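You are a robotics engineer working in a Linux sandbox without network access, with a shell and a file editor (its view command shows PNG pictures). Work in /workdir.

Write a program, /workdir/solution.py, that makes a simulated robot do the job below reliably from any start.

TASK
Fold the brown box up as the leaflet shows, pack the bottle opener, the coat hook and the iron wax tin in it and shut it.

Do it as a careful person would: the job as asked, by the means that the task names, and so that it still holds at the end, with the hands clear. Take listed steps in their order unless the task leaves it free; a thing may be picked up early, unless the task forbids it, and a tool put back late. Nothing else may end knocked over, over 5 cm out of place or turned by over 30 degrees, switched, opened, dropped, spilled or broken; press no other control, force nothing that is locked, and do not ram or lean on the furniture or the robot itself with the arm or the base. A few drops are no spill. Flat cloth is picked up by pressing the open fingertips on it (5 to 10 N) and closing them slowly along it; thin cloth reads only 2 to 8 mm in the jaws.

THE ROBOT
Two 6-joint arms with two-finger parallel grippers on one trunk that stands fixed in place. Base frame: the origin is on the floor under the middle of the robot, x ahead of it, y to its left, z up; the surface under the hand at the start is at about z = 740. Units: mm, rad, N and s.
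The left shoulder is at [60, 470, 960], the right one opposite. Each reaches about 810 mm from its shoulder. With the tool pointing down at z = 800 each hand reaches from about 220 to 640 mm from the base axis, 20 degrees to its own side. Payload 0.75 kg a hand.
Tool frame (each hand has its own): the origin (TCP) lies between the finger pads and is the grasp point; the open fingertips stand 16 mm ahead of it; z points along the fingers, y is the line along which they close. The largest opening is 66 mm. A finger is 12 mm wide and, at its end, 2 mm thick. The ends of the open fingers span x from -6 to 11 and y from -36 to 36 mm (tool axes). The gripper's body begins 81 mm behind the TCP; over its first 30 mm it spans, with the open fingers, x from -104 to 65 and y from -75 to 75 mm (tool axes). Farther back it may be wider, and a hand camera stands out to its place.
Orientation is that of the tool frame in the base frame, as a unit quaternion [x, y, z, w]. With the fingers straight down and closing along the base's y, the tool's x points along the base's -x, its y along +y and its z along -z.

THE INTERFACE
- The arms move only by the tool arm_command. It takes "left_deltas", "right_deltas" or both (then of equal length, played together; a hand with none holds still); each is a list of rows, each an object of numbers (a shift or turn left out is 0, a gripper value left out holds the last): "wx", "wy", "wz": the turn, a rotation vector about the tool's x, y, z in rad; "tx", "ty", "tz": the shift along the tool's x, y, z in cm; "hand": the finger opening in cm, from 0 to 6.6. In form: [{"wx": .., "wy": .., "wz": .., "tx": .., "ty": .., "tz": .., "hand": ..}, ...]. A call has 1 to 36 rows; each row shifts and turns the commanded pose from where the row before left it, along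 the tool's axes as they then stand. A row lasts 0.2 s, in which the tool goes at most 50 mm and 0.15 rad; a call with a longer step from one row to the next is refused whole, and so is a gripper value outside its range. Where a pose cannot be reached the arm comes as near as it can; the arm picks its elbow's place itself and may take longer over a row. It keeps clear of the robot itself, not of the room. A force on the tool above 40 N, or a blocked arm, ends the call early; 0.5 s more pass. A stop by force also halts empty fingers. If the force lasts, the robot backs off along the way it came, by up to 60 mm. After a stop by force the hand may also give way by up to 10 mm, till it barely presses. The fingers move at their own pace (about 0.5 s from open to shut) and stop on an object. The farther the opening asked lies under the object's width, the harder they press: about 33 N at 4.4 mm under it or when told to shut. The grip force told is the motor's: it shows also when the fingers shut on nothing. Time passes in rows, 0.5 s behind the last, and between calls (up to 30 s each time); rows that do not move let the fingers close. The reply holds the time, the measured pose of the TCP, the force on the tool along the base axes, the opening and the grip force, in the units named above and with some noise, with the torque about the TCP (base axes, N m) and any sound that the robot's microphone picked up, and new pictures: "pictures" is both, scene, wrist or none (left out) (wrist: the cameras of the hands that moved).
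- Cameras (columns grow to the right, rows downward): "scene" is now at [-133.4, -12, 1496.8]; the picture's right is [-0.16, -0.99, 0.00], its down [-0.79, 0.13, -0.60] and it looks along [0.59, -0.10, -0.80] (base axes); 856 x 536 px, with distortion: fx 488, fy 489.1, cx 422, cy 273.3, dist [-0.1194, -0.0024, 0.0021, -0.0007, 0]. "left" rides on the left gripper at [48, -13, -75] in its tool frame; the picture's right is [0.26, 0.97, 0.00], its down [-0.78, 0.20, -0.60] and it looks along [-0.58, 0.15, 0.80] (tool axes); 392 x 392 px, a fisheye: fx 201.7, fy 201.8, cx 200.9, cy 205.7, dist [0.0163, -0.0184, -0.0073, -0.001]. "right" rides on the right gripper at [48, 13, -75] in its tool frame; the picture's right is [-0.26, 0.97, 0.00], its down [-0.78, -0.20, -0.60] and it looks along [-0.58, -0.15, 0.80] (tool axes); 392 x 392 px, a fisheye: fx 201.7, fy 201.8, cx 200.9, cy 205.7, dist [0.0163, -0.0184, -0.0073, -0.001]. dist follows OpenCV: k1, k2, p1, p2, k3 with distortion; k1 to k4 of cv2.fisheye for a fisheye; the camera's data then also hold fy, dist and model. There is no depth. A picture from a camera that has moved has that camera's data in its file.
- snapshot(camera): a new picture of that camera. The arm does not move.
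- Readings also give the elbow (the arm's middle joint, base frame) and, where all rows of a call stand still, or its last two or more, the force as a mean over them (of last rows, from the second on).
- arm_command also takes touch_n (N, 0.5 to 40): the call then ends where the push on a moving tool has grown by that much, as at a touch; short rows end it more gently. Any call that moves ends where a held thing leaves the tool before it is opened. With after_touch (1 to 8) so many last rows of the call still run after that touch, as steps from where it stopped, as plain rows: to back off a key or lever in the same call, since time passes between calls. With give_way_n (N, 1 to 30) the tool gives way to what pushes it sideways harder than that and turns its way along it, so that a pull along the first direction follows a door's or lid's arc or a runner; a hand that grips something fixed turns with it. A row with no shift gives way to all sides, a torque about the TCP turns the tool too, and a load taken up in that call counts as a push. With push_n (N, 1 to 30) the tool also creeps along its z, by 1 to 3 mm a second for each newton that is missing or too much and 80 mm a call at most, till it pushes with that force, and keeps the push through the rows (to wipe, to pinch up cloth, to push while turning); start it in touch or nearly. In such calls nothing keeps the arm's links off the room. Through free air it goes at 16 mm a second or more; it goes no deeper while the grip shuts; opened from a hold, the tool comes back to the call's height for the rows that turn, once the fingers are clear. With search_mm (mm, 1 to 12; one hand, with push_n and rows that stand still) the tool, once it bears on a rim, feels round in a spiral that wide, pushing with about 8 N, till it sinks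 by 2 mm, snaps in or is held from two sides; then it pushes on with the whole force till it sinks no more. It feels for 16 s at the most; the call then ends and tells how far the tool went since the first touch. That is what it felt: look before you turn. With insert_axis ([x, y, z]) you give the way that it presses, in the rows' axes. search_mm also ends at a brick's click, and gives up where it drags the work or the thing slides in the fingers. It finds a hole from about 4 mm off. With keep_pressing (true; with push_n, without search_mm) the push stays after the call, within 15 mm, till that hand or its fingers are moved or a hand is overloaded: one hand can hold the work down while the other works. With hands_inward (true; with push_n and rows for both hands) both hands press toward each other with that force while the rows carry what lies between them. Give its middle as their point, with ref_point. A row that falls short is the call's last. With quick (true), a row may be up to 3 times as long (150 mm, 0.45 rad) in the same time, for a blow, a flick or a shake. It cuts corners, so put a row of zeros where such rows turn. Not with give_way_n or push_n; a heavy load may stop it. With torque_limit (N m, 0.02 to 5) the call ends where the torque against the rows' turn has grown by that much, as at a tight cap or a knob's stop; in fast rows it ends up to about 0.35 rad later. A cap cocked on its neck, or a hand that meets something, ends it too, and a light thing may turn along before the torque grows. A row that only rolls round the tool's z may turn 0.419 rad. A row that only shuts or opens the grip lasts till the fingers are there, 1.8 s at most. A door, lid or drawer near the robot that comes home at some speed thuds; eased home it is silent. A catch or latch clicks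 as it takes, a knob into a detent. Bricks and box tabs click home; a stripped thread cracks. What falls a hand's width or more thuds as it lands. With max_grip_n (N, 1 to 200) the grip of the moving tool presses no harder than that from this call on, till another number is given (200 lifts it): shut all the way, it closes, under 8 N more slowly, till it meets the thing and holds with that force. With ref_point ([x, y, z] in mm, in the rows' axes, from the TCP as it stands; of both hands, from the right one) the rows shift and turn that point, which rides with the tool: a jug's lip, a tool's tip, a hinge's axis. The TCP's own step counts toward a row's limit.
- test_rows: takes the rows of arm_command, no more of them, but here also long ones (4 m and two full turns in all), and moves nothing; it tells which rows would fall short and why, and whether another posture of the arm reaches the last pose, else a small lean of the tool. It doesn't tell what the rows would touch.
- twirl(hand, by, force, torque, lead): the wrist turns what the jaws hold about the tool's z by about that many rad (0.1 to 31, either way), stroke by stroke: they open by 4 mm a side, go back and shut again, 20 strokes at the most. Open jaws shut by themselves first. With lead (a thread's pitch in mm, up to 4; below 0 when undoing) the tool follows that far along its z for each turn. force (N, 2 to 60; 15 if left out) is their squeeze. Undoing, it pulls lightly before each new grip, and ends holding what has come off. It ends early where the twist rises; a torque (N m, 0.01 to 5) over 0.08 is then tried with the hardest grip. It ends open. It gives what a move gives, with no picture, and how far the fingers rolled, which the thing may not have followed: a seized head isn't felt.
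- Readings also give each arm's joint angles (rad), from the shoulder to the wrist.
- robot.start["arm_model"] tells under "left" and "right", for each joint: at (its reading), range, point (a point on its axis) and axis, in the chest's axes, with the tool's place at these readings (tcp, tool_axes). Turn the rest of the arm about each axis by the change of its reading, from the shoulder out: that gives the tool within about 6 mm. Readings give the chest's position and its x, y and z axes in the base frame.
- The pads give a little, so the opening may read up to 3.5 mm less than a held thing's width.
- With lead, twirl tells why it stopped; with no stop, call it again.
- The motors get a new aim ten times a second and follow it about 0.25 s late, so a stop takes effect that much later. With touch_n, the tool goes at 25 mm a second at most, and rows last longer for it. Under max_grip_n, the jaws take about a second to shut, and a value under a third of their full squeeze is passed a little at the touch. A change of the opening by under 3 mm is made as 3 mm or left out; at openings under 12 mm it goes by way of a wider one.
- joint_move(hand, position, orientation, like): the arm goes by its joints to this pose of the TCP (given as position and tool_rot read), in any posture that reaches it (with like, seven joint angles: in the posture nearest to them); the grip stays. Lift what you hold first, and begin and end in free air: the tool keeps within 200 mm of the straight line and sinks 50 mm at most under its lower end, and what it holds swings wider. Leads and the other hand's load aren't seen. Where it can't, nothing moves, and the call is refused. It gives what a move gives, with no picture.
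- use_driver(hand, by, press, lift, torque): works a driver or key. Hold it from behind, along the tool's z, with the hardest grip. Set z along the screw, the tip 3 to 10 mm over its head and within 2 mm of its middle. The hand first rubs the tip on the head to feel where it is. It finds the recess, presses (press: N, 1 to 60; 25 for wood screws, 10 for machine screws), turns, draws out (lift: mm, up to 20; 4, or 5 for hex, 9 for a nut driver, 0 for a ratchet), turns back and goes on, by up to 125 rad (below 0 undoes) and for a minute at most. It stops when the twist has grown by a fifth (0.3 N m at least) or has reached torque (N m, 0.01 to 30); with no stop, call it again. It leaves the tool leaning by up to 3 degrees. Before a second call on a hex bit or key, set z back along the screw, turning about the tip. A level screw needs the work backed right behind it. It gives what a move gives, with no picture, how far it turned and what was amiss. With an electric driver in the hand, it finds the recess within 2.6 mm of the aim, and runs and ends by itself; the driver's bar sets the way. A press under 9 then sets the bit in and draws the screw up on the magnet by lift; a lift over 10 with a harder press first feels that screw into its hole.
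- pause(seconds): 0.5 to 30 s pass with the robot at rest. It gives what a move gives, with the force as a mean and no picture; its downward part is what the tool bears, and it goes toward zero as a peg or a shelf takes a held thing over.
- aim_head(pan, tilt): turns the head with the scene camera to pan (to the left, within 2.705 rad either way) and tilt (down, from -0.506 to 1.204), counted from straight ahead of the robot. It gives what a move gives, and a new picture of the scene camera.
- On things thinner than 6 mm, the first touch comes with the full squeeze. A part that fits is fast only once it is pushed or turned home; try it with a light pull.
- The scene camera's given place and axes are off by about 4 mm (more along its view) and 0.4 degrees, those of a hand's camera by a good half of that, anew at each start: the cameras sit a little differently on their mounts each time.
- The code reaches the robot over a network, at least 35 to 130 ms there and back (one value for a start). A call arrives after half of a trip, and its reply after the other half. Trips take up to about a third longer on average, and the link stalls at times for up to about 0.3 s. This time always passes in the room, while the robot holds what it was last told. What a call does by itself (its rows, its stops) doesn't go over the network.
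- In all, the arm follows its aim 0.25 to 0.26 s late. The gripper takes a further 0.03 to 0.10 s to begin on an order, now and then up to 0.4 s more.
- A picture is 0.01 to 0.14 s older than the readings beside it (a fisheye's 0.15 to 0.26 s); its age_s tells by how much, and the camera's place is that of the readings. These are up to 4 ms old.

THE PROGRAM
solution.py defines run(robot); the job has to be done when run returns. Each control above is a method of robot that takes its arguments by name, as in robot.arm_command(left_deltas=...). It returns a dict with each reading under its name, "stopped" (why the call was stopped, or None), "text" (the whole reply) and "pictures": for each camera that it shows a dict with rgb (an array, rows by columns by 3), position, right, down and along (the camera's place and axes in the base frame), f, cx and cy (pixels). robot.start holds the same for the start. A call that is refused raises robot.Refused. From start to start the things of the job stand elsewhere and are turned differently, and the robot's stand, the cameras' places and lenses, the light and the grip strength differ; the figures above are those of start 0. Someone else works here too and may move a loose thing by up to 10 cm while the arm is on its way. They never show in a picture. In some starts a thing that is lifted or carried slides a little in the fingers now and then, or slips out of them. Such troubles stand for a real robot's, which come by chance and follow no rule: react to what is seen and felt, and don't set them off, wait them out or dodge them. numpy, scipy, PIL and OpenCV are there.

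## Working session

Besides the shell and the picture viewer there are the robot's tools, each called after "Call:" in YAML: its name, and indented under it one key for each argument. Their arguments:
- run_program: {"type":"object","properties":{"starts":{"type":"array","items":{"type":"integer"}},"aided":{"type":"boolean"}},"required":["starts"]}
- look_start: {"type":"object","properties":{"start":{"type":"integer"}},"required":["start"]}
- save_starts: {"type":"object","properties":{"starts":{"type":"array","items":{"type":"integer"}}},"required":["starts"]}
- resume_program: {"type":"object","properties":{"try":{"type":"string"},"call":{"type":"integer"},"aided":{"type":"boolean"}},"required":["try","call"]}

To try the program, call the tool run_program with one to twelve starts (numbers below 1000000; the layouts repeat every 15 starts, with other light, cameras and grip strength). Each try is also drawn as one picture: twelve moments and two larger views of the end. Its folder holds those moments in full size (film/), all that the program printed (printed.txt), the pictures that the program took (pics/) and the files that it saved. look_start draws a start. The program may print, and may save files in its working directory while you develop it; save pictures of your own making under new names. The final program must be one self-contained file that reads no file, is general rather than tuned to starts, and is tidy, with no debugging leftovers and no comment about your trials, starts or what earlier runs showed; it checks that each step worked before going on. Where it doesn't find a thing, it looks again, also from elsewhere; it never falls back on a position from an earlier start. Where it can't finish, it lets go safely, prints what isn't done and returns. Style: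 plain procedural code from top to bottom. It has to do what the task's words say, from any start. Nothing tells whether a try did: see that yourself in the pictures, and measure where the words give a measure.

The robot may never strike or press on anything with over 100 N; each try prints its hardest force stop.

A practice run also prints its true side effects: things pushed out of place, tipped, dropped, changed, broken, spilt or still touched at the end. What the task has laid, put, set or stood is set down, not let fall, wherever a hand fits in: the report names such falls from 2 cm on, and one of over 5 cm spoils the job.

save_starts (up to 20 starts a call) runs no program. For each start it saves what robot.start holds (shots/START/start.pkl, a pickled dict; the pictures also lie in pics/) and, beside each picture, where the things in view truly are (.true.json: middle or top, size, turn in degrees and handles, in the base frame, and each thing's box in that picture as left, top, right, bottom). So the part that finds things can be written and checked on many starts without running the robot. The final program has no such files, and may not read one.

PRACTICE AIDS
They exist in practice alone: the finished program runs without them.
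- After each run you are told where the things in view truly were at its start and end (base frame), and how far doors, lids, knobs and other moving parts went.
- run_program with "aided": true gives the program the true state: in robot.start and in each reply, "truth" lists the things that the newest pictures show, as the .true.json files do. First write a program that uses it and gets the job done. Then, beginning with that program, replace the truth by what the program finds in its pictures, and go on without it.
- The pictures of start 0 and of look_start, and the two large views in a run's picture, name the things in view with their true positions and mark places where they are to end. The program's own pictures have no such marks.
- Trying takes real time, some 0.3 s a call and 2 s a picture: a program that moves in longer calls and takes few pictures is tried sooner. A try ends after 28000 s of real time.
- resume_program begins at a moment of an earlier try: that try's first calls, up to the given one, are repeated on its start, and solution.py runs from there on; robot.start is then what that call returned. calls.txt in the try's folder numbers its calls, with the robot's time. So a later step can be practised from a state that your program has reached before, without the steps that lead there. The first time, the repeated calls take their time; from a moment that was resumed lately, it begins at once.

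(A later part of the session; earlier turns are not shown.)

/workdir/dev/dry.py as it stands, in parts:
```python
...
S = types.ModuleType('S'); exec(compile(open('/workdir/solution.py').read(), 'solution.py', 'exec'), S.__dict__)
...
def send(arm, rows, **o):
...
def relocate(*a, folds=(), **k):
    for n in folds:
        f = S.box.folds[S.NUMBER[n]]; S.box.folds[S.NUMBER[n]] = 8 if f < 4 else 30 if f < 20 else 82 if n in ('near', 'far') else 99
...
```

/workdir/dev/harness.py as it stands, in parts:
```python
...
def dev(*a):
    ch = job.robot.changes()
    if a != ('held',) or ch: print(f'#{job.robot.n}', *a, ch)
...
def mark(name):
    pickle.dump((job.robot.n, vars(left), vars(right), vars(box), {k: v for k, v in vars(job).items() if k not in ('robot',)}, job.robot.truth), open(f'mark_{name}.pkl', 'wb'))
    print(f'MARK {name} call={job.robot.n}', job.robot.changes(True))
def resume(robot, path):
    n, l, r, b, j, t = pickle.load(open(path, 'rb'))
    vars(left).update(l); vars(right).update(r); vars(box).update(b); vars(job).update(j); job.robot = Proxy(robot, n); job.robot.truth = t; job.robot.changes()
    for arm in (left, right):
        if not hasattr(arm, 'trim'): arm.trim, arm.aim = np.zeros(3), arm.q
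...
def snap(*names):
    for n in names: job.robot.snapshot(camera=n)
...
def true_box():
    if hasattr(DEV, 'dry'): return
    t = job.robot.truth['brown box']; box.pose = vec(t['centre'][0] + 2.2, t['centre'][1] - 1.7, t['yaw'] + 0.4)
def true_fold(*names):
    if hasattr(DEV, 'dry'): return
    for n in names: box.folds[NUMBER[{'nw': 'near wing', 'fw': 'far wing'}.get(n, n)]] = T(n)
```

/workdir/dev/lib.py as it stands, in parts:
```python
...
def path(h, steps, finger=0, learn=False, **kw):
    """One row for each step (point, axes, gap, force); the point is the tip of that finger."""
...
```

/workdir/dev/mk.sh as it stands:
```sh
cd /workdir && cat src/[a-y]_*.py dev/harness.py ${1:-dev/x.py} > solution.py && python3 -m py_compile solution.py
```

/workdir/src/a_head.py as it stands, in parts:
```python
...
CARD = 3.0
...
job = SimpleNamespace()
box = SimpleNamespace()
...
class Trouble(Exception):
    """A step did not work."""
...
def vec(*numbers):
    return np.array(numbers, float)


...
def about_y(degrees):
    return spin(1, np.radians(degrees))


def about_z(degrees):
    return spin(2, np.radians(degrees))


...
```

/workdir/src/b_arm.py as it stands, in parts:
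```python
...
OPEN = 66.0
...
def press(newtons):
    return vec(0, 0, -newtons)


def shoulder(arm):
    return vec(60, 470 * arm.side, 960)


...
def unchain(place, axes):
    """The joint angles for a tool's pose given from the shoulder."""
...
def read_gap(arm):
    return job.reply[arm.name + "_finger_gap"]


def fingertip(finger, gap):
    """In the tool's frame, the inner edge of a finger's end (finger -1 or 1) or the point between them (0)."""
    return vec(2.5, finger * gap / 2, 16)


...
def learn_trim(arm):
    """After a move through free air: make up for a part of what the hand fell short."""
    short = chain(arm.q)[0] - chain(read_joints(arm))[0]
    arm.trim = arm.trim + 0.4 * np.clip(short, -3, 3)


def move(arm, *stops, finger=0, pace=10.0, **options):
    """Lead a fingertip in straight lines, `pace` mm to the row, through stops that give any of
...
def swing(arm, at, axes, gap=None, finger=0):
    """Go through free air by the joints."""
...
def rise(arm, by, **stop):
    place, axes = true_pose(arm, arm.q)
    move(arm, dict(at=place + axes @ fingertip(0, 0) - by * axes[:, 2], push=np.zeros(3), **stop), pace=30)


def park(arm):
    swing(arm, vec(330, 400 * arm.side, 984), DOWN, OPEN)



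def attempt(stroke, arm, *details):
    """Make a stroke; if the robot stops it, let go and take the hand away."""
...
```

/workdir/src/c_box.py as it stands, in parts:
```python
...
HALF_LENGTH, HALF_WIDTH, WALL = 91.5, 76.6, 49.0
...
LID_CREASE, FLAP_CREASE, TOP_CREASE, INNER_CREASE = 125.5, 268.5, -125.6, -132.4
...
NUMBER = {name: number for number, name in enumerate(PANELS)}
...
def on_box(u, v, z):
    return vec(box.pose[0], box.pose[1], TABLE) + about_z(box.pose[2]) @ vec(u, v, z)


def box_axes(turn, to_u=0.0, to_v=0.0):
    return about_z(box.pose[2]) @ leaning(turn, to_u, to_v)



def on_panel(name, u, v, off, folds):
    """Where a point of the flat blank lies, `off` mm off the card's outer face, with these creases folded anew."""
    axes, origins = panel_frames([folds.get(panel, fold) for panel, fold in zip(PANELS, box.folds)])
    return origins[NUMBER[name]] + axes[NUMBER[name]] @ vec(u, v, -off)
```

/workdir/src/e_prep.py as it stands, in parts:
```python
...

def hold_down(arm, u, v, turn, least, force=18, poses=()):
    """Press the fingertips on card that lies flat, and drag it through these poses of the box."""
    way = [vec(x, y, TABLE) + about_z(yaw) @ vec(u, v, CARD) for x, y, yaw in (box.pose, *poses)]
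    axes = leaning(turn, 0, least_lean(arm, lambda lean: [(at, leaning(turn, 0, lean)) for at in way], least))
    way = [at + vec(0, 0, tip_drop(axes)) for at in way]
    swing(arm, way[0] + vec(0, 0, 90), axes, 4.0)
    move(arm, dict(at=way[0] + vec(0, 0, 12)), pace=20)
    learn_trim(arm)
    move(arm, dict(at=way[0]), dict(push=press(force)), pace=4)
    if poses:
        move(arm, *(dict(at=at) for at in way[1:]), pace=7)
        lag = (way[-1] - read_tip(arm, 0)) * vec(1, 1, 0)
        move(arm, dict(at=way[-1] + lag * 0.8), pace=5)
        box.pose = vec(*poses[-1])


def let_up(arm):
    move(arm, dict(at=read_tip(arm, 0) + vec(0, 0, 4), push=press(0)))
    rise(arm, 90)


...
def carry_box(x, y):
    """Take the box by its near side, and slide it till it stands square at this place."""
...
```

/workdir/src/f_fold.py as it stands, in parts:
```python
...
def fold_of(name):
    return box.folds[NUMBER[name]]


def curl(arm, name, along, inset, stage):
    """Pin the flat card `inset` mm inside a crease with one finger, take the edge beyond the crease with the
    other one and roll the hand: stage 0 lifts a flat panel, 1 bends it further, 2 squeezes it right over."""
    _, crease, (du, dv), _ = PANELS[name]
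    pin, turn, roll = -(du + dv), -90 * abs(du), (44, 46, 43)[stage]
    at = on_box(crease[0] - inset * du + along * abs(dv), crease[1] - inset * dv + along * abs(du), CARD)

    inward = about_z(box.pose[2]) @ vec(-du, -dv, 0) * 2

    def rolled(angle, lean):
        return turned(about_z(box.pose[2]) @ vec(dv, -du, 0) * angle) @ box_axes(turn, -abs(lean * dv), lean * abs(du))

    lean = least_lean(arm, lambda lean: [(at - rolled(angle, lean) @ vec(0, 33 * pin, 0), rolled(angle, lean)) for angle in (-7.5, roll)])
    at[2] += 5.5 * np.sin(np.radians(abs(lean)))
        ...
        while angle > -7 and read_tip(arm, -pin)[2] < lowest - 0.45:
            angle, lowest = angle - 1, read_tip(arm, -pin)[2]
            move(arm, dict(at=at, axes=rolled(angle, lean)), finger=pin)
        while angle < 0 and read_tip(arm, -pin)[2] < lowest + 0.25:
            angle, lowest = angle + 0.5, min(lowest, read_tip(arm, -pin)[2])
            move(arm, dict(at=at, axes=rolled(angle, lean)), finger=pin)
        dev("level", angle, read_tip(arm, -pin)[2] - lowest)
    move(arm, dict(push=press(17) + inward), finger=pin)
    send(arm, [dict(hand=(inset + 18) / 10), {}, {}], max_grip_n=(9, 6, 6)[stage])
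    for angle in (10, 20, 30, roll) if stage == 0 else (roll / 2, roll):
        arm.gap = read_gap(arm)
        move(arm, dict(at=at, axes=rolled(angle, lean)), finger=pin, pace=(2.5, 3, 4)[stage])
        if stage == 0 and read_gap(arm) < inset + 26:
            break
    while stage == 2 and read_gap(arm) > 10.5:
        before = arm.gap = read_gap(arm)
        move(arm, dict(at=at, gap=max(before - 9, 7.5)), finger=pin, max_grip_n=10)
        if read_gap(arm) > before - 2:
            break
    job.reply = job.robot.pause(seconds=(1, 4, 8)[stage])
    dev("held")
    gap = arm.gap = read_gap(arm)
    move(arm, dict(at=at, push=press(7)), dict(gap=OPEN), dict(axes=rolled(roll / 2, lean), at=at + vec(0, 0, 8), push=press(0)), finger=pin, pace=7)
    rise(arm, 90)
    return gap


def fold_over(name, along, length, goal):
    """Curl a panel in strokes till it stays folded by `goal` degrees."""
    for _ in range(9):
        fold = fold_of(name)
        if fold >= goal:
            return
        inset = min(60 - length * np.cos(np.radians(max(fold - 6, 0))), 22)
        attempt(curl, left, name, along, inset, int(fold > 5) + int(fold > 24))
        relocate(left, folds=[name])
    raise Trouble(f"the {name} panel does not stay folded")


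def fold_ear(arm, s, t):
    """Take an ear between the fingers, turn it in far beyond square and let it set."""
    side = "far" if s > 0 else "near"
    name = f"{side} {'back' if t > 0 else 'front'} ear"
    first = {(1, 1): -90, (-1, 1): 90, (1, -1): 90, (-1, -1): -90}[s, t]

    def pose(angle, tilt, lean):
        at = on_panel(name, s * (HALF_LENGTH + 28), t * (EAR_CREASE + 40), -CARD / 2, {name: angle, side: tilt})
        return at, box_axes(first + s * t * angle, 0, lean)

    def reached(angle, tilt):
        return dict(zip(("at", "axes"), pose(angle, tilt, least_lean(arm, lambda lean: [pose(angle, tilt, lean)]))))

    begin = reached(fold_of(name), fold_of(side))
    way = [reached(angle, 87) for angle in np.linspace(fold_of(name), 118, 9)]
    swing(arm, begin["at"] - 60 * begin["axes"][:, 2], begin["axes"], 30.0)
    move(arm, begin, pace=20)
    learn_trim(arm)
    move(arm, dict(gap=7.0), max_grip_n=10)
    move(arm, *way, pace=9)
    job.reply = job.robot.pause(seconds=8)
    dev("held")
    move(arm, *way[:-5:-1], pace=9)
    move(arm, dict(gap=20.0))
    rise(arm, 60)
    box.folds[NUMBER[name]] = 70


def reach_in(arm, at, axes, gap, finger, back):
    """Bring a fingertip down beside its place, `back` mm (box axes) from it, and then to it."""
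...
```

```bash
cd /workdir
python3 - <<'E'
s=open('src/f_fold.py').read()
s=s.replace('''    """Pin the flat card `inset` mm inside a crease with one finger, take the edge beyond the crease with the
    other one and roll the hand: stage 0 lifts a flat panel, 1 bends it further, 2 squeezes it right over."""''',
'''    """Pin the flat card `inset` mm inside a crease with one finger, take the edge beyond the crease with the other
    one and roll the hand: stage 0 lifts a flat panel, 1 bends it further, 2 squeezes it right over, 3 lays it flat."""''')
s=s.replace("(44, 46, 43)[stage]\n","(44, 46, 43, 34)[stage]\n")
old=s[s.index("    send(arm, [dict(hand=(inset + 18) / 10)"):s.index("        arm.gap = read_gap(arm)\n        move(arm, dict(at=at, axes=rolled(angle, lean)), finger=pin, pace=(2.5")]
new='''    if stage == 3:
        move(arm, *(dict(at=at, axes=rolled(angle, lean), gap=gap) for angle, gap in ((14, 60), (29, 52), (34, 41), (31, 29), (17, 21))),
             finger=pin, pace=4, max_grip_n=15)
    else:
        send(arm, [dict(hand=(inset + 18) / 10), {}, {}], max_grip_n=(9, 6, 6)[stage])
    for angle in ((10, 20, 30, roll), (roll / 2, roll), (roll / 2, roll), ())[stage]:
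'''
s=s.replace(old,new)
s=s.replace("seconds=(1, 4, 8)[stage])","seconds=(1, 4, hold, hold)[stage])").replace("def curl(arm, name, along, inset, stage):","def curl(arm, name, along, inset, stage, hold=8):")
old=s[s.index("def fold_over("):s.index("def fold_ear(")]
new='''def fold_over(name, along, length, goal, hold=8):
    """Curl a panel in strokes till it stays folded by `goal` degrees."""
    for _ in range(9):
        fold = fold_of(name)
        if fold >= goal:
            return
        stage = int(fold > 5) + int(fold > 24) + int(fold > 62 and goal > 85)
        inset = length + 6 if stage == 3 else min(60 - length * np.cos(np.radians(max(fold - 6, 0))), 22)
        attempt(curl, left, name, along, inset, stage, hold)
        relocate(left, folds=[name])
    raise Trouble(f"the {name} panel does not stay folded")


'''
s=s.replace(old,new)
open('src/f_fold.py','w').write(s)
E
cat > dev/x.py <<'E'
def run(robot):
    resume(robot, '/workdir/runs/048_start0/mark_front.pkl')
    for name, fold in {'front': 90, 'top': 82, 'inner': 98, 'near': 90, 'far': 90, 'near front ear': 90, 'far front ear': 90, 'near back ear': 67, 'far back ear': 67}.items():
        box.folds[NUMBER[name]] = fold
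    park(right); relocate(left)
    carry_box(385, 30); relocate(left)
    fold_over('flap', 0, 39.2, 60, 1); mark('flap')
    fold_over('near wing', 212, 39.8, 89); mark('nw')
    carry_box(365, 20); relocate(left)
    fold_over('far wing', 212, 39.8, 89); mark('wings')
E
sed -i 's/8 if f < 4 else 30 if f < 20 else 82 if n in (.near., .far.) else 99/8 if f < 4 else 30 if f < 20 else 82 if f < 60 else 99/' dev/dry.py
sh dev/mk.sh && python3 dev/dry.py
```

```text
dry ok 164 calls
```

Call:
resume_program:
  try: "048_start0"
  call: 463
  aided: true

```text
start 0: the program ran to its end; ended at 1164 s after 184 calls; force stops 1, the hardest at 40 N; side effects: none; picture: runs/049_start0/film.png
truly, at the start (base frame, mm): brown box middle [433.0, 10.0, 741.0], turned -1.0 degrees; bottle opener middle [263.0, -197.0, 748.0], turned 95.0 degrees; brown box inside top [433.0, 11.0, 743.0], turned -1.0 degrees; coat hook middle [492.0, -203.0, 749.0], turned 150.0 degrees; iron wax tin middle [345.0, -226.0, 749.0], turned 75.0 degrees; brown box left side middle [317.0, 11.0, 741.0], turned to 0.0 degrees (shut 90.0, open 0.0); brown box left front ear middle [316.0, -92.0, 741.0], turned to -0.0 degrees (shut 90.0, open 0.0); brown box left back ear middle [318.0, 111.0, 741.0], turned to 0.0 degrees (shut 90.0, open 0.0); brown box front wall middle [432.0, -92.0, 741.0], turned to -0.0 degrees (shut 90.0, open 0.0); brown box back wall middle [434.0, 111.0, 741.0], turned to -0.0 degrees (shut 90.0, open 0.0); brown box wall top middle [431.0, -120.0, 741.0], turned to -0.0 degrees (shut 90.0, open 0.0); brown box inner wall middle [431.0, -147.0, 741.0], turned to -0.0 degrees (shut 90.0, open 0.0); brown box right side middle [549.0,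 8.0, 741.0], turned to 0.0 degrees (shut 90.0, open 0.0); brown box left lid wing middle [329.0, 211.0, 741.0], turned to 0.0 degrees (shut 90.0, open 0.0); brown box right front ear middle [548.0, -94.0, 741.0], turned to -0.0 degrees (shut 90.0, open 0.0); brown box lid middle [435.0, 207.0, 741.0], turned to 0.0 degrees (shut 90.0, open 0.0)
truly, at the end (base frame, mm): brown box middle [356.0, 17.0, 741.0], turned 4.0 degrees; bottle opener middle [263.0, -197.0, 748.0], turned 95.0 degrees; brown box inside top [355.0, 18.0, 743.0], turned 4.0 degrees; coat hook middle [492.0, -203.0, 749.0], turned 150.0 degrees; iron wax tin middle [345.0, -226.0, 749.0], turned 75.0 degrees; brown box right lid wing middle [427.0, 222.0, 760.0], turned to 100.2 degrees (shut 90.0, open 0.0); brown box lid flap middle [339.0, 287.0, 762.0], turned to 84.9 degrees (shut 90.0, open 0.0); brown box lid middle [343.0, 214.0, 742.0], turned to 0.0 degrees (shut 90.0, open 0.0); brown box right back ear middle [417.0, 105.0, 766.0], turned to 66.2 degrees (shut 90.0, open 0.0); brown box left lid wing middle [257.0, 211.0, 760.0], turned to 91.3 degrees (shut 90.0, open 0.0); brown box back wall middle [349.0, 118.0, 741.0], turned to 0.0 degrees (shut 90.0, open 0.0); brown box left back ear middle [284.0, 96.0, 766.0], turned to 67.2 degrees (shut 90.0, open 0.0); brown box right side middle [447.0, 23.0, 766.0], turned to 89.5 degrees (shut 90.0, open 0.0); brown box left side middle [264.0, 11.0, 766.0], turned to 89.5 degrees (shut 90.0, open 0.0); brown box wall top middle [360.0, -57.0, 791.0], turned to 82.3 degrees (shut 90.0, open 0.0); brown box inner wall middle [360.0, -53.0, 767.0], turned to 96.8 degrees (shut 90.0, open 0.0)
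truly, parts that move: brown box left side turns from 90 (shut) to 0 (open) degrees: 0 at the start, 0 to 90 on the way, 89.5 at the end; brown box left front ear turns from 90 (shut) to 0 (open) degrees: -0 at the start, -0 to 100.9 on the way, 89.6 at the end; brown box left back ear turns from 90 (shut) to 0 (open) degrees: 0 at the start, 0 to 67.5 on the way, 67.2 at the end; brown box front wall turns from 90 (shut) to 0 (open) degrees: -0 at the start, -0 to 89.9 on the way, 89.5 at the end; brown box back wall turns from 90 (shut) to 0 (open) degrees: -0 at the start, -0.1 to 0.2 on the way, 0 at the end; brown box wall top turns from 90 (shut) to 0 (open) degrees: -0 at the start, -0 to 97.5 on the way, 82.3 at the end; brown box inner wall turns from 90 (shut) to 0 (open) degrees: -0 at the start, -0 to 109.5 on the way, 96.8 at the end; brown box right side turns from 90 (shut) to 0 (open) degrees: 0 at the start, 0 to 90 on the way, 89.5 at the end
g17.4/2 nw=126.0 stopped in row 2 (left hand): the force on the tool passed its limit at 40 N (the readings are from after the stop); the commanded pose is now the measured one
#556 STOPPED 
 557l [-74 213 10] e[-0 -1 4] F3 g29.4/0 box=390,27,1/0/0 nw=107.8
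 558l [-7 209 84] e[3 -1 8] F2 g29.7/0 box=400,21,1/-5/0 nw=64.4
#562 seen 448 [401.3  21.5  -5.7] near wing:61.8 
 569l [-94 212 14] e[9 1 -5] F11 g40.0/0 box=399,22,1/-5/0 nw=77.5
 570l [-80 212 17] e[0 0 -2] F29 g36.4/0 nw=99.1
 571l [-75 212 12] e[1 0 -2] F31 g23.2/0 nw=118.4
 572l [-70 212 8] e[-0 0 -1] F31 g12.9/0 nw=142.2
 573l [-68 212 6] e[-1 0 0] F31 g8.7/19 nw=153.9
#574 held box=400,21,1/-5/0
 575l [-96 212 23] e[0 -0 -0] F-3 g66.1/0 box=403,22,1/-5/0 nw=91.5
#579 seen 482 [405.5  22.7  -5.2] near wing:92.4 
MARK nw call=579 box=403,22,1/-5/0 front=89.5 inner=97.0 nbe=67.3 nfe=89.6 nw=91.5 near=89.6 flap=85.0 fbe=66.2 ffe=89.6 far=89.6 top=82.1
 582l [-92 0 28] e[-1 0 -1] F0 g2.2/17 box=401,21,1/-6/0
 583l [-92 -0 28] e[-0 -0 0] F-3 g2.2/17 box=361,18,1/0/1
 584l [-92 -0 28] e[-1 -0 1] F-3 g24.1/0 box=361,18,0/0/0
#588 seen 261 [363.7  17.8  -0. ] 
 592l [100 212 2] e[-0 -1 -1] F23 g66.1/0 box=361,18,1/0/0
#594 level -3.0 0.2974597823961176 
 597l [97 212 8] e[-2 0 -1] F9 g60.5/8 box=362,18,1/0/0 fw=18.6
 598l [95 212 13] e[-11 1 -4] F9 g40.3/0 box=363,17,1/1/0 fw=7.5
#599 held box=364,17,1/1/0
 600l [97 212 23] e[1 -0 -0] F-3 g65.5/0 box=362,17,1/1/0
#604 seen 395 [363.4  17.5   0.5] far wing:8.8 
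 610l [100 212 2] e[-2 -1 -1] F21 g61.9/6 box=363,17,1/1/0
 611l [95 212 15] e[-4 -0 -1] F9 g57.4/6 box=364,16,1/2/0 fw=44.6
 612l [87 212 24] e[-4 -0 -3] F24 g48.4/6 fw=76.7
 614l [97 212 24] e[-1 -0 -1] F2 g66.1/0 box=363,18,1/2/0 fw=42.7
#618 seen 389 [364.5  18.6   1.7] far wing:45.3 
 625l [95 212 15] e[-7 0 -4] F8 g42.6/3 box=362,17,1/3/0 fw=65.1
 626l [81 212 18] e[2 1 -1] F19 g37.8/0 box=362,16,1/3/0 fw=84.8
 627l [76 212 13] e[2 0 -0] F19 g27.4/0 fw=102.2
 628l [72 212 9] e[2 -0 -1] F22 g16.2/0 box=361,16,1/3/0 fw=119.2
 629l [68 212 6] e[3 -0 1] F22 g7.6/0 fw=139.9
 631l [96 212 23] e[0 -0 -0] F2 g65.8/0 box=358,17,1/4/0 fw=81.7
#635 seen 368 [359.9  18.1   3.5] far wing:82.9 
 641l [51 212 6] e[-2 -0 -1] F19 g20.4/0 fw=167.4
 643l [73 212 21] e[1 1 -1] F-4 g66.1/0 box=356,17,0/4/0 fw=100.2
#647 seen 375 [356.6  17.6   3.6] far wing:102.0 
MARK wings call=647 box=356,17,0/4/0 front=89.5 inner=96.8 nbe=67.2 nfe=89.6 nw=91.3 near=89.5 flap=84.9 fbe=66.2 ffe=89.6 fw=100.2 far=89.5 top=82.3
```

```bash
cd /workdir; head -48 runs/049_start0/printed.txt | cut -c1-200
```

```text
#467 seen 438 [366.8  96.6   0.4] 
 470l [-92 -0 27] e[-0 1 -1] F1 g2.2/17 box=363,97,1/0/0
 471l [-92 0 27] e[1 1 -1] F1 g2.2/18 box=382,32,1/0/0
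 472l [-92 0 27] e[0 0 -0] F1 g24.4/0 box=382,32,0/0/0
#476 seen 274 [384.3  31.9   0.4] 
 480l [-0 281 2] e[0 1 -1] F21 g65.8/0 box=382,32,1/0/0
 485l [0 281 1] e[0 1 -1] F14 g65.8/0 box=382,32,0/0/0
#485 level -3.0 0.25253565761420305 
 488l [0 277 8] e[-1 1 -1] F21 g58.0/5 box=382,32,1/0/0 flap=17.7
 489l [-0 275 13] e[-1 0 -1] F23 g56.3/9 box=384,31,1/1/0 flap=31.6
 490l [-0 272 17] e[-1 -0 -2] F27 g54.0/6 box=386,31,1/1/0 flap=44.8
 491l [-0 267 22] e[-1 -1 -2] F29 g49.8/7 flap=63.3
 493l [0 278 23] e[0 0 -1] F-4 g65.5/0 box=386,30,1/1/0 flap=31.8
#497 seen 294 [386.3  30.    1. ] flap:27.8 
 501l [-0 279 2] e[2 -1 -1] F17 g65.8/0 box=386,30,0/1/0
 503l [0 279 2] e[2 -6 -1] F14 g54.0/7 box=386,31,1/1/0
 504l [-0 272 13] e[1 -5 -3] F15 g40.9/1 flap=76.0
 505l [-0 261 17] e[1 -1 -2] F30 g37.5/0 box=386,31,0/1/0 flap=96.3
 506l [-0 257 13] e[1 -0 -1] F30 g26.6/0 flap=113.1
 507l [-0 253 9] e[1 -0 -1] F30 g15.7/0 flap=132.1
 508l [-0 249 6] e[1 1 0] F31 g9.0/20 box=386,30,1/1/0 flap=153.1
 510l [-0 277 23] e[-1 1 -0] F-4 g66.1/0 box=385,29,0/2/0 flap=85.2
#514 seen 287 [385.5  29.    1.3] flap:87.1 
MARK flap call=514 box=385,29,0/2/0 front=89.5 inner=97.2 nbe=67.4 nfe=89.6 near=89.7 flap=85.2 fbe=66.3 ffe=89.6 far=89.7 top=81.9
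 518l [-100 212 2] e[-1 1 -1] F20 g66.1/0 box=385,29,1/2/0
#521 level -2.5 0.4449474240514064 
 524l [-95 212 8] e[-1 1 -1] F20 g56.8/6 nw=16.9
 525l [-93 212 13] e[-0 1 -1] F24 g55.2/6 box=384,28,1/1/0 nw=30.6
 526l [-91 212 17] e[5 1 -5] F18 g40.3/0 nw=10.3
 528l [-97 212 23] e[0 0 0] F-3 g66.1/0 box=387,28,1/1/0
#532 seen 419 [389.2  29.    1.4] near wing:8.4 
 539l [-94 212 14] e[1 0 -2] F21 g52.6/10 box=386,28,1/1/0 nw=46.5
 540l [-85 212 22] e[1 0 -3] F27 g45.1/6 nw=77.6
#541 held box=387,28,1/1/0
 542l [-97 212 24] e[-0 -0 -1] F-2 g66.1/0 box=388,28,0/1/0 nw=43.3
#546 seen 425 [390.4  29.2   1. ] near wing:39.1 
 550l [-98 212 2] e[-1 1 -1] F20 g66.1/0 box=388,28,1/1/0
 552l [-98 212 2] e[8 1 -0] F14 g46.2/4 box=387,28,1/1/0 nw=45.8
 553l [-86 212 11] e[1 1 -2] F22 g40.0/0 nw=77.8
 554l [-80 212 17] e[-1 2 -2] F30 g37.0/0 nw=97.2
 555l [-75 212 13] e[-1 1 -1] F30 g26.9/0 nw=112.7
 556 stop [-0.2, -0.3, 2.1] [322.8, 237.4, 766.3] [325.3, -401.8, 1000.8]
 556l [-72 212 9] e[-2 1 1] F2 g17.4/2 nw=126.0 stopped in row 2 (left hand): the force on the tool passed its limit at 40 N (the readings are from after the stop); the commanded pose is now the measu
#556 STOPPED 
 557l [-74 213 10] e[-0 -1 4] F3 g29.4/0 box=390,27,1/0/0 nw=107.8
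 558l [-7 209 84] e[3 -1 8] F2 g29.7/0 box=400,21,1/-5/0 nw=64.4
#562 seen 448 [401.3  21.5  -5.7] near wing:61.8 
 569l [-94 212 14] e[9 1 -5] F11 g40.0/0 box=399,22,1/-5/0 nw=77.5
```

View /workdir/runs/049_start0/film.png

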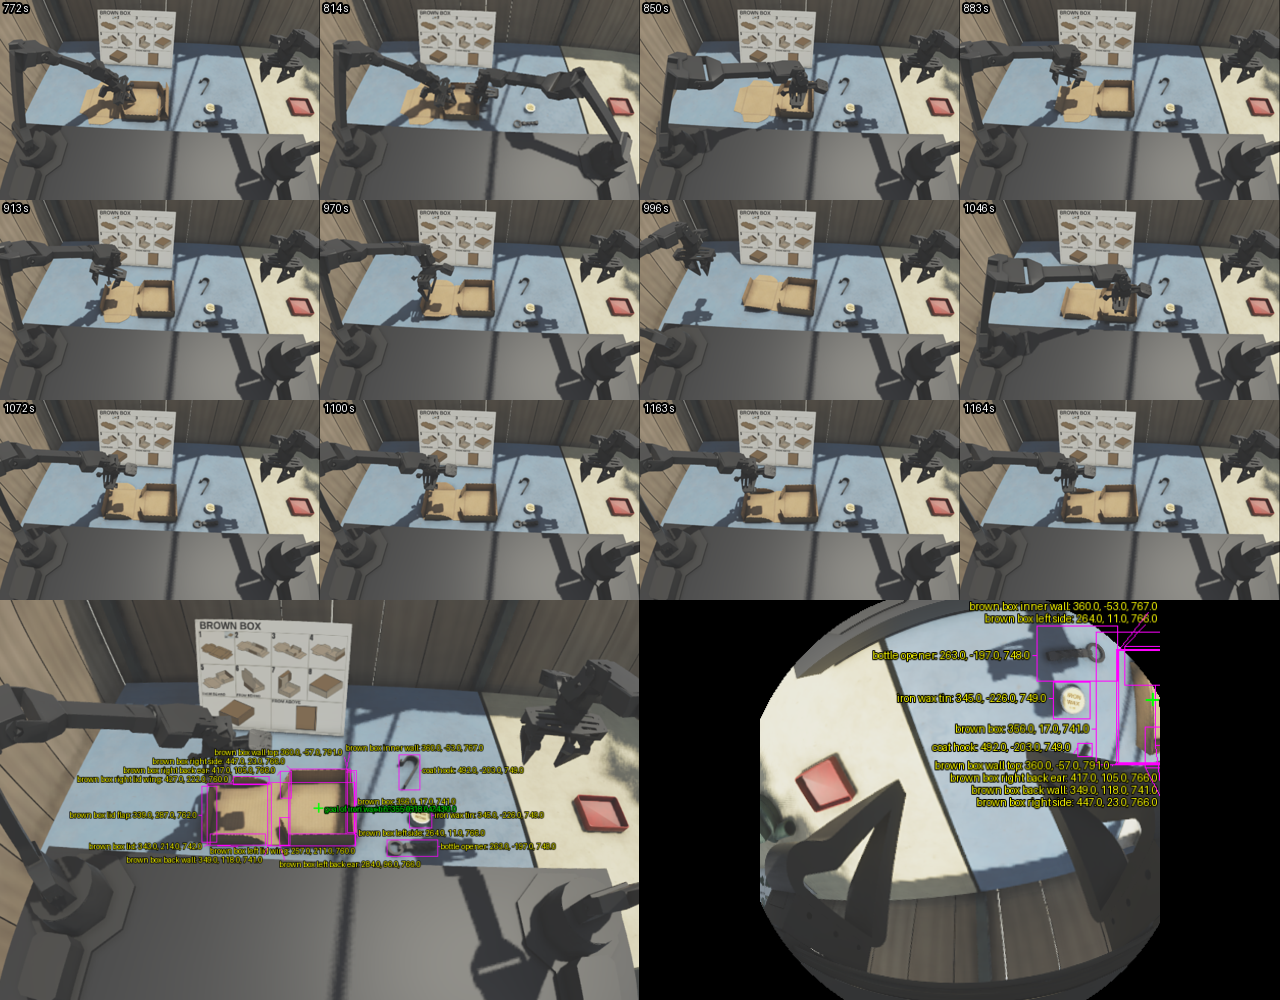

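```bash
cd /workdir; cat > src/g_shut.py <<'E'


def raise_lid():
    """Take the lid by its flap and lift it till the back wall stands."""
    def grip(back):
        folds = dict(back=back, lid=0, flap=min(fold_of("flap"), 135 - back))
        return dict(at=on_panel("flap", 0, FLAP_CREASE + 18, -CARD / 2, folds), axes=box_axes(0, 0, 90 - back - folds["flap"]))

    hold_down(right, 0, -25, -90, 30, 15)
    begin, way = grip(0), [grip(back) for back in range(8, 81, 8)]
    swing(left, begin["at"] - 70 * begin["axes"][:, 2], begin["axes"], 30.0)
    move(left, begin, pace=20)
    learn_trim(left)
    move(left, dict(gap=0.0), max_grip_n=15)
    move(left, *way, pace=12)
    job.reply = job.robot.pause(seconds=6)
    dev("held")
    move(left, *way[:4:-1], pace=12)
    move(left, dict(gap=30.0))
    rise(left, 70)
    park(left)
    let_up(right)
    box.folds[NUMBER["back"]], box.folds[NUMBER["flap"]] = 45, 72


def shut_lid():
    """The left hand backs the rear wall and tips the lid over; the right one steadies the box, then tucks the flap in."""
    forward = about_z(box.pose[2]) @ vec(0, -1, 0)
    reach_in(right, on_box(0, -HALF_WIDTH - 6, 22), box_axes(-90, 0, -40), 50.0, 0, (0, -12, 0))
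    swing(left, on_box(0, 280, 170), box_axes(0, 0, 70), OPEN, 1)
    move(left, dict(at=on_box(0, 270, 35)), dict(at=on_box(0, 220, 35)), finger=1, pace=25)
    learn_trim(left)
    heel = on_box(0, HALF_WIDTH + 2, 35)
    for v in (160, 120, 100):
        move(left, dict(at=on_box(0, v, 35)), finger=1, pace=8)
    move(left, dict(at=heel, push=2.5 * forward), finger=1, pace=8)
    for roll in (62, 54, 46, 38):
        move(left, dict(at=heel, axes=box_axes(0, 0, roll), push=1.5 * forward + press(1.5)), finger=1, pace=4)
    snap("scene", "right")
    move(left, dict(push=press(1.5)), finger=1)
    move(right, dict(at=on_box(0, -105, 25)), dict(at=on_box(0, -105, 88)), pace=15)
    learn_trim(right)
    snap("scene", "right")
    for v, height, force in ((-80, 88, 0), (-70, 88, 1), (-61, 88, 2.5), (-62, 75, 2.5), (-64.5, 60, 2.5)):
        move(right, dict(at=on_box(0, v, height), push=-force * forward), pace=4)
    snap("scene", "right")
    move(left, dict(at=heel, axes=box_axes(0, 0, 24)), finger=1, pace=4)
    move(right, dict(at=on_box(0, -95, 64), push=press(0)))
    move(left, dict(at=heel, axes=box_axes(0, 0, 14), push=press(5)), finger=1, pace=4)
    move(left, dict(at=heel + vec(0, 0, 6) - 10 * forward, push=press(0)), finger=1)
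    rise(left, 90)
    park(left)
    rise(right, 60)
    hold_down(right, 0, -50, -90, 10, 8, height=52)
    let_up(right)
    park(right)
E
python3 - <<'E'
s=open('src/e_prep.py').read()
s=s.replace("force=18, poses=()):","force=18, poses=(), height=CARD):").replace("@ vec(u, v, CARD) for x, y, yaw","@ vec(u, v, height) for x, y, yaw")
open('src/e_prep.py','w').write(s)
E
cat > dev/x.py <<'E'
def run(robot):
    resume(robot, '/workdir/runs/049_start0/mark_wings.pkl')
    carry_box(365, 30); relocate(left)
    raise_lid(); park(right); true_box(); true_fold('back', 'lid', 'flap'); snap('scene'); mark('raised')
    shut_lid(); snap('scene'); mark('shut')
E
sh dev/mk.sh && python3 dev/dry.py
```

```text
right hold_down:624 rail~other.d405=3 finger-1~other.finger+1=15 eye~other.rail=19
right hold_down:625 eye~other.rail=22 forearm~other.d405=30 finger-1~other.finger+1=30
right hold_down:627 forearm~other.d405=30
left raise_lid:815 d405~other.wrist=21
TROUBLE the left hand cannot reach [365. 145. 939.] ['run:932', 'raise_lid:819']
```

```bash
cd /workdir; cat > /tmp/t.py <<'E'
import sys; sys.path.insert(0,'dev')
import dry; from dry import S, np
S.resume(None,'/workdir/runs/049_start0/mark_wings.pkl')
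for cx,cy in ((365,30),(365,90),(400,30),(340,30)):
  S.box.pose=S.vec(cx,cy,0)
  for pitch in (0,-12,-24):
    out=[]
    for back in (0,40,56,64,72,80,88):
        f=dict(back=back,lid=0,flap=min(85,135-back))
        at=S.on_panel('flap',0,S.FLAP_CREASE+18,-1.5,f); ax=S.box_axes(0,0,90-back-f['flap'])@S.about_y(pitch)
        p=at-ax@S.fingertip(0,0)-S.shoulder(S.left); q=S.unchain(p,ax)
        out.append('%d:%.0f/%.2f/%.2f'%(back,np.linalg.norm(p-200*ax[:,2]),q[3],q[4]))
    print(cx,cy,pitch,*out)
E
python3 /tmp/t.py
```

```text
Traceback (most recent call last):
  File "/tmp/t.py", line 3, in <module>
    S.resume(None,'/workdir/runs/049_start0/mark_wings.pkl')
    ~~~~~~~~^^^^^^^^^^^^^^^^^^^^^^^^^^^^^^^^^^^^^^^^^^^^^^^^
  File "solution.py", line 911, in resume
    vars(left).update(l); vars(right).update(r); vars(box).update(b); vars(job).update(j); job.robot = Proxy(robot, n); job.robot.truth = t; job.robot.changes()
                                                                                                       ~~~~~^^^^^^^^^^
  File "solution.py", line 868, in __init__
    def __init__(s, robot, n): s.r = robot; s.n = n; s.start = robot.start; s.Refused = robot.Refused; s.truth = {}; s.shown = {}; s.loud = True
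                                                               ^^^^^^^^^^^
AttributeError: 'NoneType' object has no attribute 'start'
```

```bash
cd /workdir; sed -i 's/S.resume(None/S.resume(dry.FAKE/' /tmp/t.py; python3 /tmp/t.py
```

```text
365 30 0 0:343/-0.14/0.60 40:476/0.39/1.58 56:532/0.46/1.91 64:554/0.46/2.01 72:576/0.47/2.12 80:599/0.51/2.28 88:622/0.57/2.42
365 30 -12 0:303/0.10/0.32 40:446/0.53/1.43 56:505/0.59/1.75 64:527/0.58/1.84 72:550/0.59/1.93 80:574/0.60/2.03 88:597/0.65/2.17
365 30 -24 0:267/1.39/0.17 40:413/0.71/1.30 56:474/0.73/1.61 64:496/0.72/1.68 72:520/0.72/1.76 80:545/0.72/1.84 88:569/0.73/1.92
365 90 0 0:321/-0.16/0.57 40:434/0.43/1.47 56:486/0.49/1.77 64:507/0.48/1.85 72:528/0.47/1.94 80:550/0.47/2.02 88:572/0.48/2.12
365 90 -12 0:278/-0.05/0.27 40:401/0.58/1.32 56:456/0.62/1.62 64:478/0.60/1.70 72:500/0.60/1.77 80:523/0.59/1.85 88:546/0.59/1.93
365 90 -24 0:238/2.11/0.10 40:365/0.76/1.20 56:423/0.76/1.49 64:445/0.75/1.56 72:469/0.73/1.63 80:492/0.73/1.69 88:516/0.72/1.76
400 30 0 0:375/-0.13/0.66 40:500/0.41/1.62 56:553/0.50/1.95 64:574/0.51/2.06 72:595/0.54/2.21 80:618/0.62/2.37 88:640/0.60/2.39
400 30 -12 0:334/0.05/0.38 40:467/0.55/1.44 56:524/0.62/1.76 64:545/0.62/1.85 72:568/0.63/1.95 80:591/0.66/2.08 88:614/0.75/2.26
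400 30 -24 0:297/1.06/0.16 40:433/0.73/1.29 56:491/0.76/1.60 64:513/0.75/1.67 72:536/0.75/1.75 80:560/0.75/1.84 88:583/0.77/1.94
340 30 0 0:321/-0.15/0.55 40:460/0.37/1.57 56:518/0.43/1.89 64:540/0.43/1.98 72:563/0.43/2.09 80:586/0.45/2.21 88:610/0.55/2.44
340 30 -12 0:282/0.14/0.28 40:432/0.52/1.43 56:492/0.56/1.75 64:515/0.56/1.83 72:539/0.56/1.92 80:563/0.57/2.01 88:587/0.60/2.13
340 30 -24 0:247/1.56/0.19 40:401/0.69/1.31 56:462/0.70/1.61 64:486/0.70/1.69 72:510/0.69/1.76 80:535/0.70/1.84 88:560/0.71/1.92
```

```bash
cd /workdir; sed -i 's/    carry_box(365, 30); relocate(left)/    carry_box(365, 90); relocate(left); park(left)/' dev/x.py; sh dev/mk.sh && python3 dev/dry.py
```

```text
left shut_lid:839 rail~flap=7 rail~lid=8
left shut_lid:839 rail~lid=0 rail~flap=0 eye~lid=0 wrist~lid=1
left shut_lid:839 rail~lid=0 d405~lid=0 d405~far wing=0 wrist~lid=0
left shut_lid:840 rail~lid=0 d405~lid=0 d405~flap=0 d405~far wing=0
left shut_lid:842 rail~lid=0 d405~lid=0 d405~far wing=0 wrist~flap=0
left shut_lid:842 rail~lid=0 d405~lid=0 d405~far wing=0 wrist~lid=0
left shut_lid:842 rail~lid=0 d405~far wing=0 wrist~flap=0 forearm~flap=6
left shut_lid:842 rail~lid=0 wrist~flap=1 d405~far wing=2
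left shut_lid:844 rail~lid=0 d405~far wing=7
left shut_lid:851 rail~lid=0
dry ok 54 calls
```

Call:
resume_program:
  try: "049_start0"
  call: 647
  aided: true

```text
start 0: the program crashed; ended at 1240 s after 35 calls; force stops 2, the hardest at 40 N; side effects: gift box is still touched; gift box front is still touched; gift box lid is still touched; gift box flap is still touched; picture: runs/050_start0/film.png
truly, at the start (base frame, mm): brown box middle [433.0, 10.0, 741.0], turned -1.0 degrees; bottle opener middle [263.0, -197.0, 748.0], turned 95.0 degrees; brown box inside top [433.0, 11.0, 743.0], turned -1.0 degrees; coat hook middle [492.0, -203.0, 749.0], turned 150.0 degrees; iron wax tin middle [345.0, -226.0, 749.0], turned 75.0 degrees; brown box left side middle [317.0, 11.0, 741.0], turned to 0.0 degrees (shut 90.0, open 0.0); brown box left front ear middle [316.0, -92.0, 741.0], turned to -0.0 degrees (shut 90.0, open 0.0); brown box left back ear middle [318.0, 111.0, 741.0], turned to 0.0 degrees (shut 90.0, open 0.0); brown box front wall middle [432.0, -92.0, 741.0], turned to -0.0 degrees (shut 90.0, open 0.0); brown box back wall middle [434.0, 111.0, 741.0], turned to -0.0 degrees (shut 90.0, open 0.0); brown box wall top middle [431.0, -120.0, 741.0], turned to -0.0 degrees (shut 90.0, open 0.0); brown box inner wall middle [431.0, -147.0, 741.0], turned to -0.0 degrees (shut 90.0, open 0.0); brown box right side middle [549.0, 8.0, 741.0], turned to 0.0 degrees (shut 90.0, open 0.0); brown box left lid wing middle [329.0, 211.0, 741.0], turned to 0.0 degrees (shut 90.0, open 0.0); brown box right front ear middle [548.0, -94.0, 741.0], turned to -0.0 degrees (shut 90.0, open 0.0); brown box lid middle [435.0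, 207.0, 741.0], turned to 0.0 degrees (shut 90.0, open 0.0)
truly, at the end (base frame, mm): brown box middle [402.0, 37.0, 750.0], turned 6.0 degrees; bottle opener middle [263.0, -197.0, 748.0], turned 95.0 degrees; brown box inside top [401.0, 39.0, 752.0], turned 6.0 degrees; coat hook middle [492.0, -203.0, 749.0], turned 150.0 degrees; iron wax tin middle [345.0, -226.0, 749.0], turned 75.0 degrees; brown box lid middle [384.0, 215.0, 789.0], turned to 42.8 degrees (shut 90.0, open 0.0); brown box front wall middle [409.0, -37.0, 782.0], turned to 89.4 degrees (shut 90.0, open 0.0); brown box inner wall middle [408.0, -30.0, 781.0], turned to 85.0 degrees (shut 90.0, open 0.0); brown box wall top middle [408.0, -31.0, 806.0], turned to 94.2 degrees (shut 90.0, open 0.0); brown box lid flap middle [380.0, 257.0, 851.0], turned to 86.9 degrees (shut 90.0, open 0.0); brown box right lid wing middle [468.0, 214.0, 805.0], turned to 100.1 degrees (shut 90.0, open 0.0); brown box left lid wing middle [299.0, 197.0, 805.0], turned to 91.3 degrees (shut 90.0, open 0.0); brown box back wall middle [392.0, 138.0, 742.0], turned to 3.9 degrees (shut 90.0, open 0.0); brown box left back ear middle [328.0, 116.0, 767.0], turned to 68.3 degrees (shut 90.0, open 0.0); brown box right back ear middle [459.0, 129.0, 767.0], turned to 67.2 degrees (shut 90.0, open 0.0); brown box left side middle [310.0, 31.0, 775.0], turned to 89.7 degrees (shut 90.0, open 0.0)
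truly, parts that move: brown box left side turns from 90 (shut) to 0 (open) degrees: 0 at the start, 0 to 89.8 on the way, 89.7 at the end; brown box left front ear turns from 90 (shut) to 0 (open) degrees: -0 at the start, -0 to -0 on the way, -0 at the end; brown box left back ear turns from 90 (shut) to 0 (open) degrees: 0 at the start, 0 to 68.5 on the way, 68.3 at the end; brown box front wall turns from 90 (shut) to 0 (open) degrees: -0 at the start, -0 to 89.5 on the way, 89.4 at the end; brown box back wall turns from 90 (shut) to 0 (open) degrees: -0 at the start, -1.3 to 7.7 on the way, 3.9 at the end; brown box wall top turns from 90 (shut) to 0 (open) degrees: -0 at the start, -0 to 95 on the way, 94.2 at the end; brown box inner wall turns from 90 (shut) to 0 (open) degrees: -0 at the start, -0 to 97.3 on the way, 85 at the end; brown box right side turns from 90 (shut) to 0 (open) degrees: 0 at the start, 0 to 89.8 on the way, 89.7 at the end
 650l [-92 0 28] e[2 2 -2] F3 g2.2/16 box=355,16,0/3/0
 651l [-92 -0 28] e[1 0 -0] F-3 g2.2/17 box=362,87,1/0/0
#656 seen 339 [364.1  86.4  -0. ] 
 660r [0 -25 6] e[2 2 6] F21 g3.4/0 box=362,86,13/0/9 back=-1.3 inner=84.6 top=94.6
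 661l [-0 273 89] e[-0 -0 -0] F2 g30.2/0 box=362,86,12/0/9
 662l [-0 269 19] e[1 1 1] F3 g30.0/0 box=362,85,12/0/9 lid=-4.6
 663l [-0 269 19] e[-2 -4 -1] F2 g2.2/13 box=361,85,11/0/8 flap=89.3
 664l [-0 97 203] e[1 3 -7] F-8 g2.2/13 box=362,83,18/0/13 back=7.4 lid=75.7 flap=39.3
#665 held box=363,84,18/0/13 fbe=67.7
 666l [-0 192 157] e[0 0 1] F-2 g2.2/13 box=363,85,12/0/9 nbe=68.5 lid=49.1 flap=74.6
 667l [-0 192 157] e[1 1 1] F-1 g30.5/0 box=362,85,12/0/8 lid=39.0
 668l [-0 143 206] e[-1 1 -0] F-0 g30.5/0 box=362,85,11/0/8 back=-0.4
 669l [-34 314 244] e[-0 -0 0] F0 g65.5/0 box=362,84,11/1/8
 670r [2 -23 16] e[-0 -0 -0] F-3 g3.4/0 box=361,79,1/1/0 lid=33.3
MARK raised call=673 box=361,79,1/1/0 back=-0.8 front=89.4 inner=85.0 nbe=68.4 nfe=89.6 nw=91.3 near=89.7 lid=33.3 flap=74.7 fbe=67.3 ffe=89.6 fw=100.1 far=89.7 top=94.2
 678l [-0 209 66] e[4 2 4] F1 g65.8/1 box=363,75,2/1/1 back=0.9 lid=42.4 flap=134.5
 679l [0 149 66] e[1 2 -1] F2 g65.8/1 box=364,76,2/1/1 lid=41.1 flap=80.5
 680l [0 109 66] e[12 21 -2] F10 g66.1/2 box=381,59,9/3/6 back=5.9 flap=85.0
 681l [-0 89 66] e[19 30 -2] F15 g66.1/1 box=391,49,8/5/6 lid=41.9
 682 stop [1.0, 1.3, 0.3] [395.0, 202.2, 815.9] [413.0, -65.0, 765.0]
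 682l [0 67 66] e[26 41 -3] F0 g65.8/0 box=402,37,9/6/6 back=3.9 lid=42.7 flap=86.9 stopped in row 3 (left hand): the force on the tool passed its limit at 40 N (the readings are from after the stop); the commanded pose is now the measured one
Traceback (most recent call last):
  File "solution.py", line 933, in run
    shut_lid(); snap('scene'); mark('shut')
    ~~~~~~~~^^
  File "solution.py", line 840, in shut_lid
    move(left, dict(at=heel, push=2.5 * forward), finger=1, pace=8)
    ~~~~^^^^^^^^^^^^^^^^^^^^^^^^^^^^^^^^^^^^^^^^^^^^^^^^^^^^^^^^^^^
  File "solution.py", line 263, in move
    send(arm, rows, **options)
    ~~~~^^^^^^^^^^^^^^^^^^^^^^
  File "solution.py", line 226, in send
    raise Stopped(f"the {arm.name} arm was stopped on its way")
<run_path>.Stopped: the left arm was stopped on its way
```

```bash
cd /workdir; python3 - <<'E'
s=open('src/g_shut.py').read()
old=s[s.index("    def grip(back):"):s.index("    swing(left, begin[")]
new='''    def grip(lift):
        folds = dict(back=0.72 * lift, lid=0.28 * lift, flap=min(fold_of("flap"), 138 - lift))
        return dict(at=on_panel("flap", 0, FLAP_CREASE + 18, -CARD / 2, folds), axes=box_axes(0, 0, 90 - lift - folds["flap"]),
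                    push=vec(0, 0, lift / 50))

    hold_down(right, 0, 15, -90, 34, 15)
    begin, way = grip(0), [grip(lift) for lift in range(10, 101, 10)]
'''
s=s.replace(old,new).replace("*way[:4:-1]","*way[:3:-1]").replace("    move(left, dict(gap=30.0))\n    rise(left, 70)","    move(left, dict(gap=30.0, push=press(0)))\n    rise(left, 70)")
open('src/g_shut.py','w').write(s)
E
sh dev/mk.sh && python3 dev/dry.py | grep -v shut_lid
```

```text
TROUBLE the left hand cannot reach [365. 164. 941.] ['run:933', 'raise_lid:820']
```

```bash
cd /workdir; python3 - <<'E'
s=open('src/g_shut.py').read()
s=s.replace('''axes=box_axes(0, 0, 90 - lift - folds["flap"]),
                    push=vec(0, 0, lift / 50))''','''push=vec(0, 0, lift / 50),
                    axes=box_axes(0, 0, 90 - lift - folds["flap"]) @ about_y(-12))''')
open('src/g_shut.py','w').write(s)
E
sh dev/mk.sh && python3 dev/dry.py | grep -v shut_lid
```

```text
left raise_lid:820 rail~other.forearm=15
left raise_lid:823 rail~other.forearm=21
dry ok 54 calls
```

```bash
cd /workdir; sed -i 's/hold_down(right, 0, 15, -90, 34, 15)/hold_down(right, 0, 18, -90, 36, 15)/' src/g_shut.py; sh dev/mk.sh && python3 dev/dry.py | grep -v shut_lid
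```

```text
left raise_lid:820 rail~other.forearm=20
left raise_lid:823 rail~other.forearm=26
dry ok 54 calls
```

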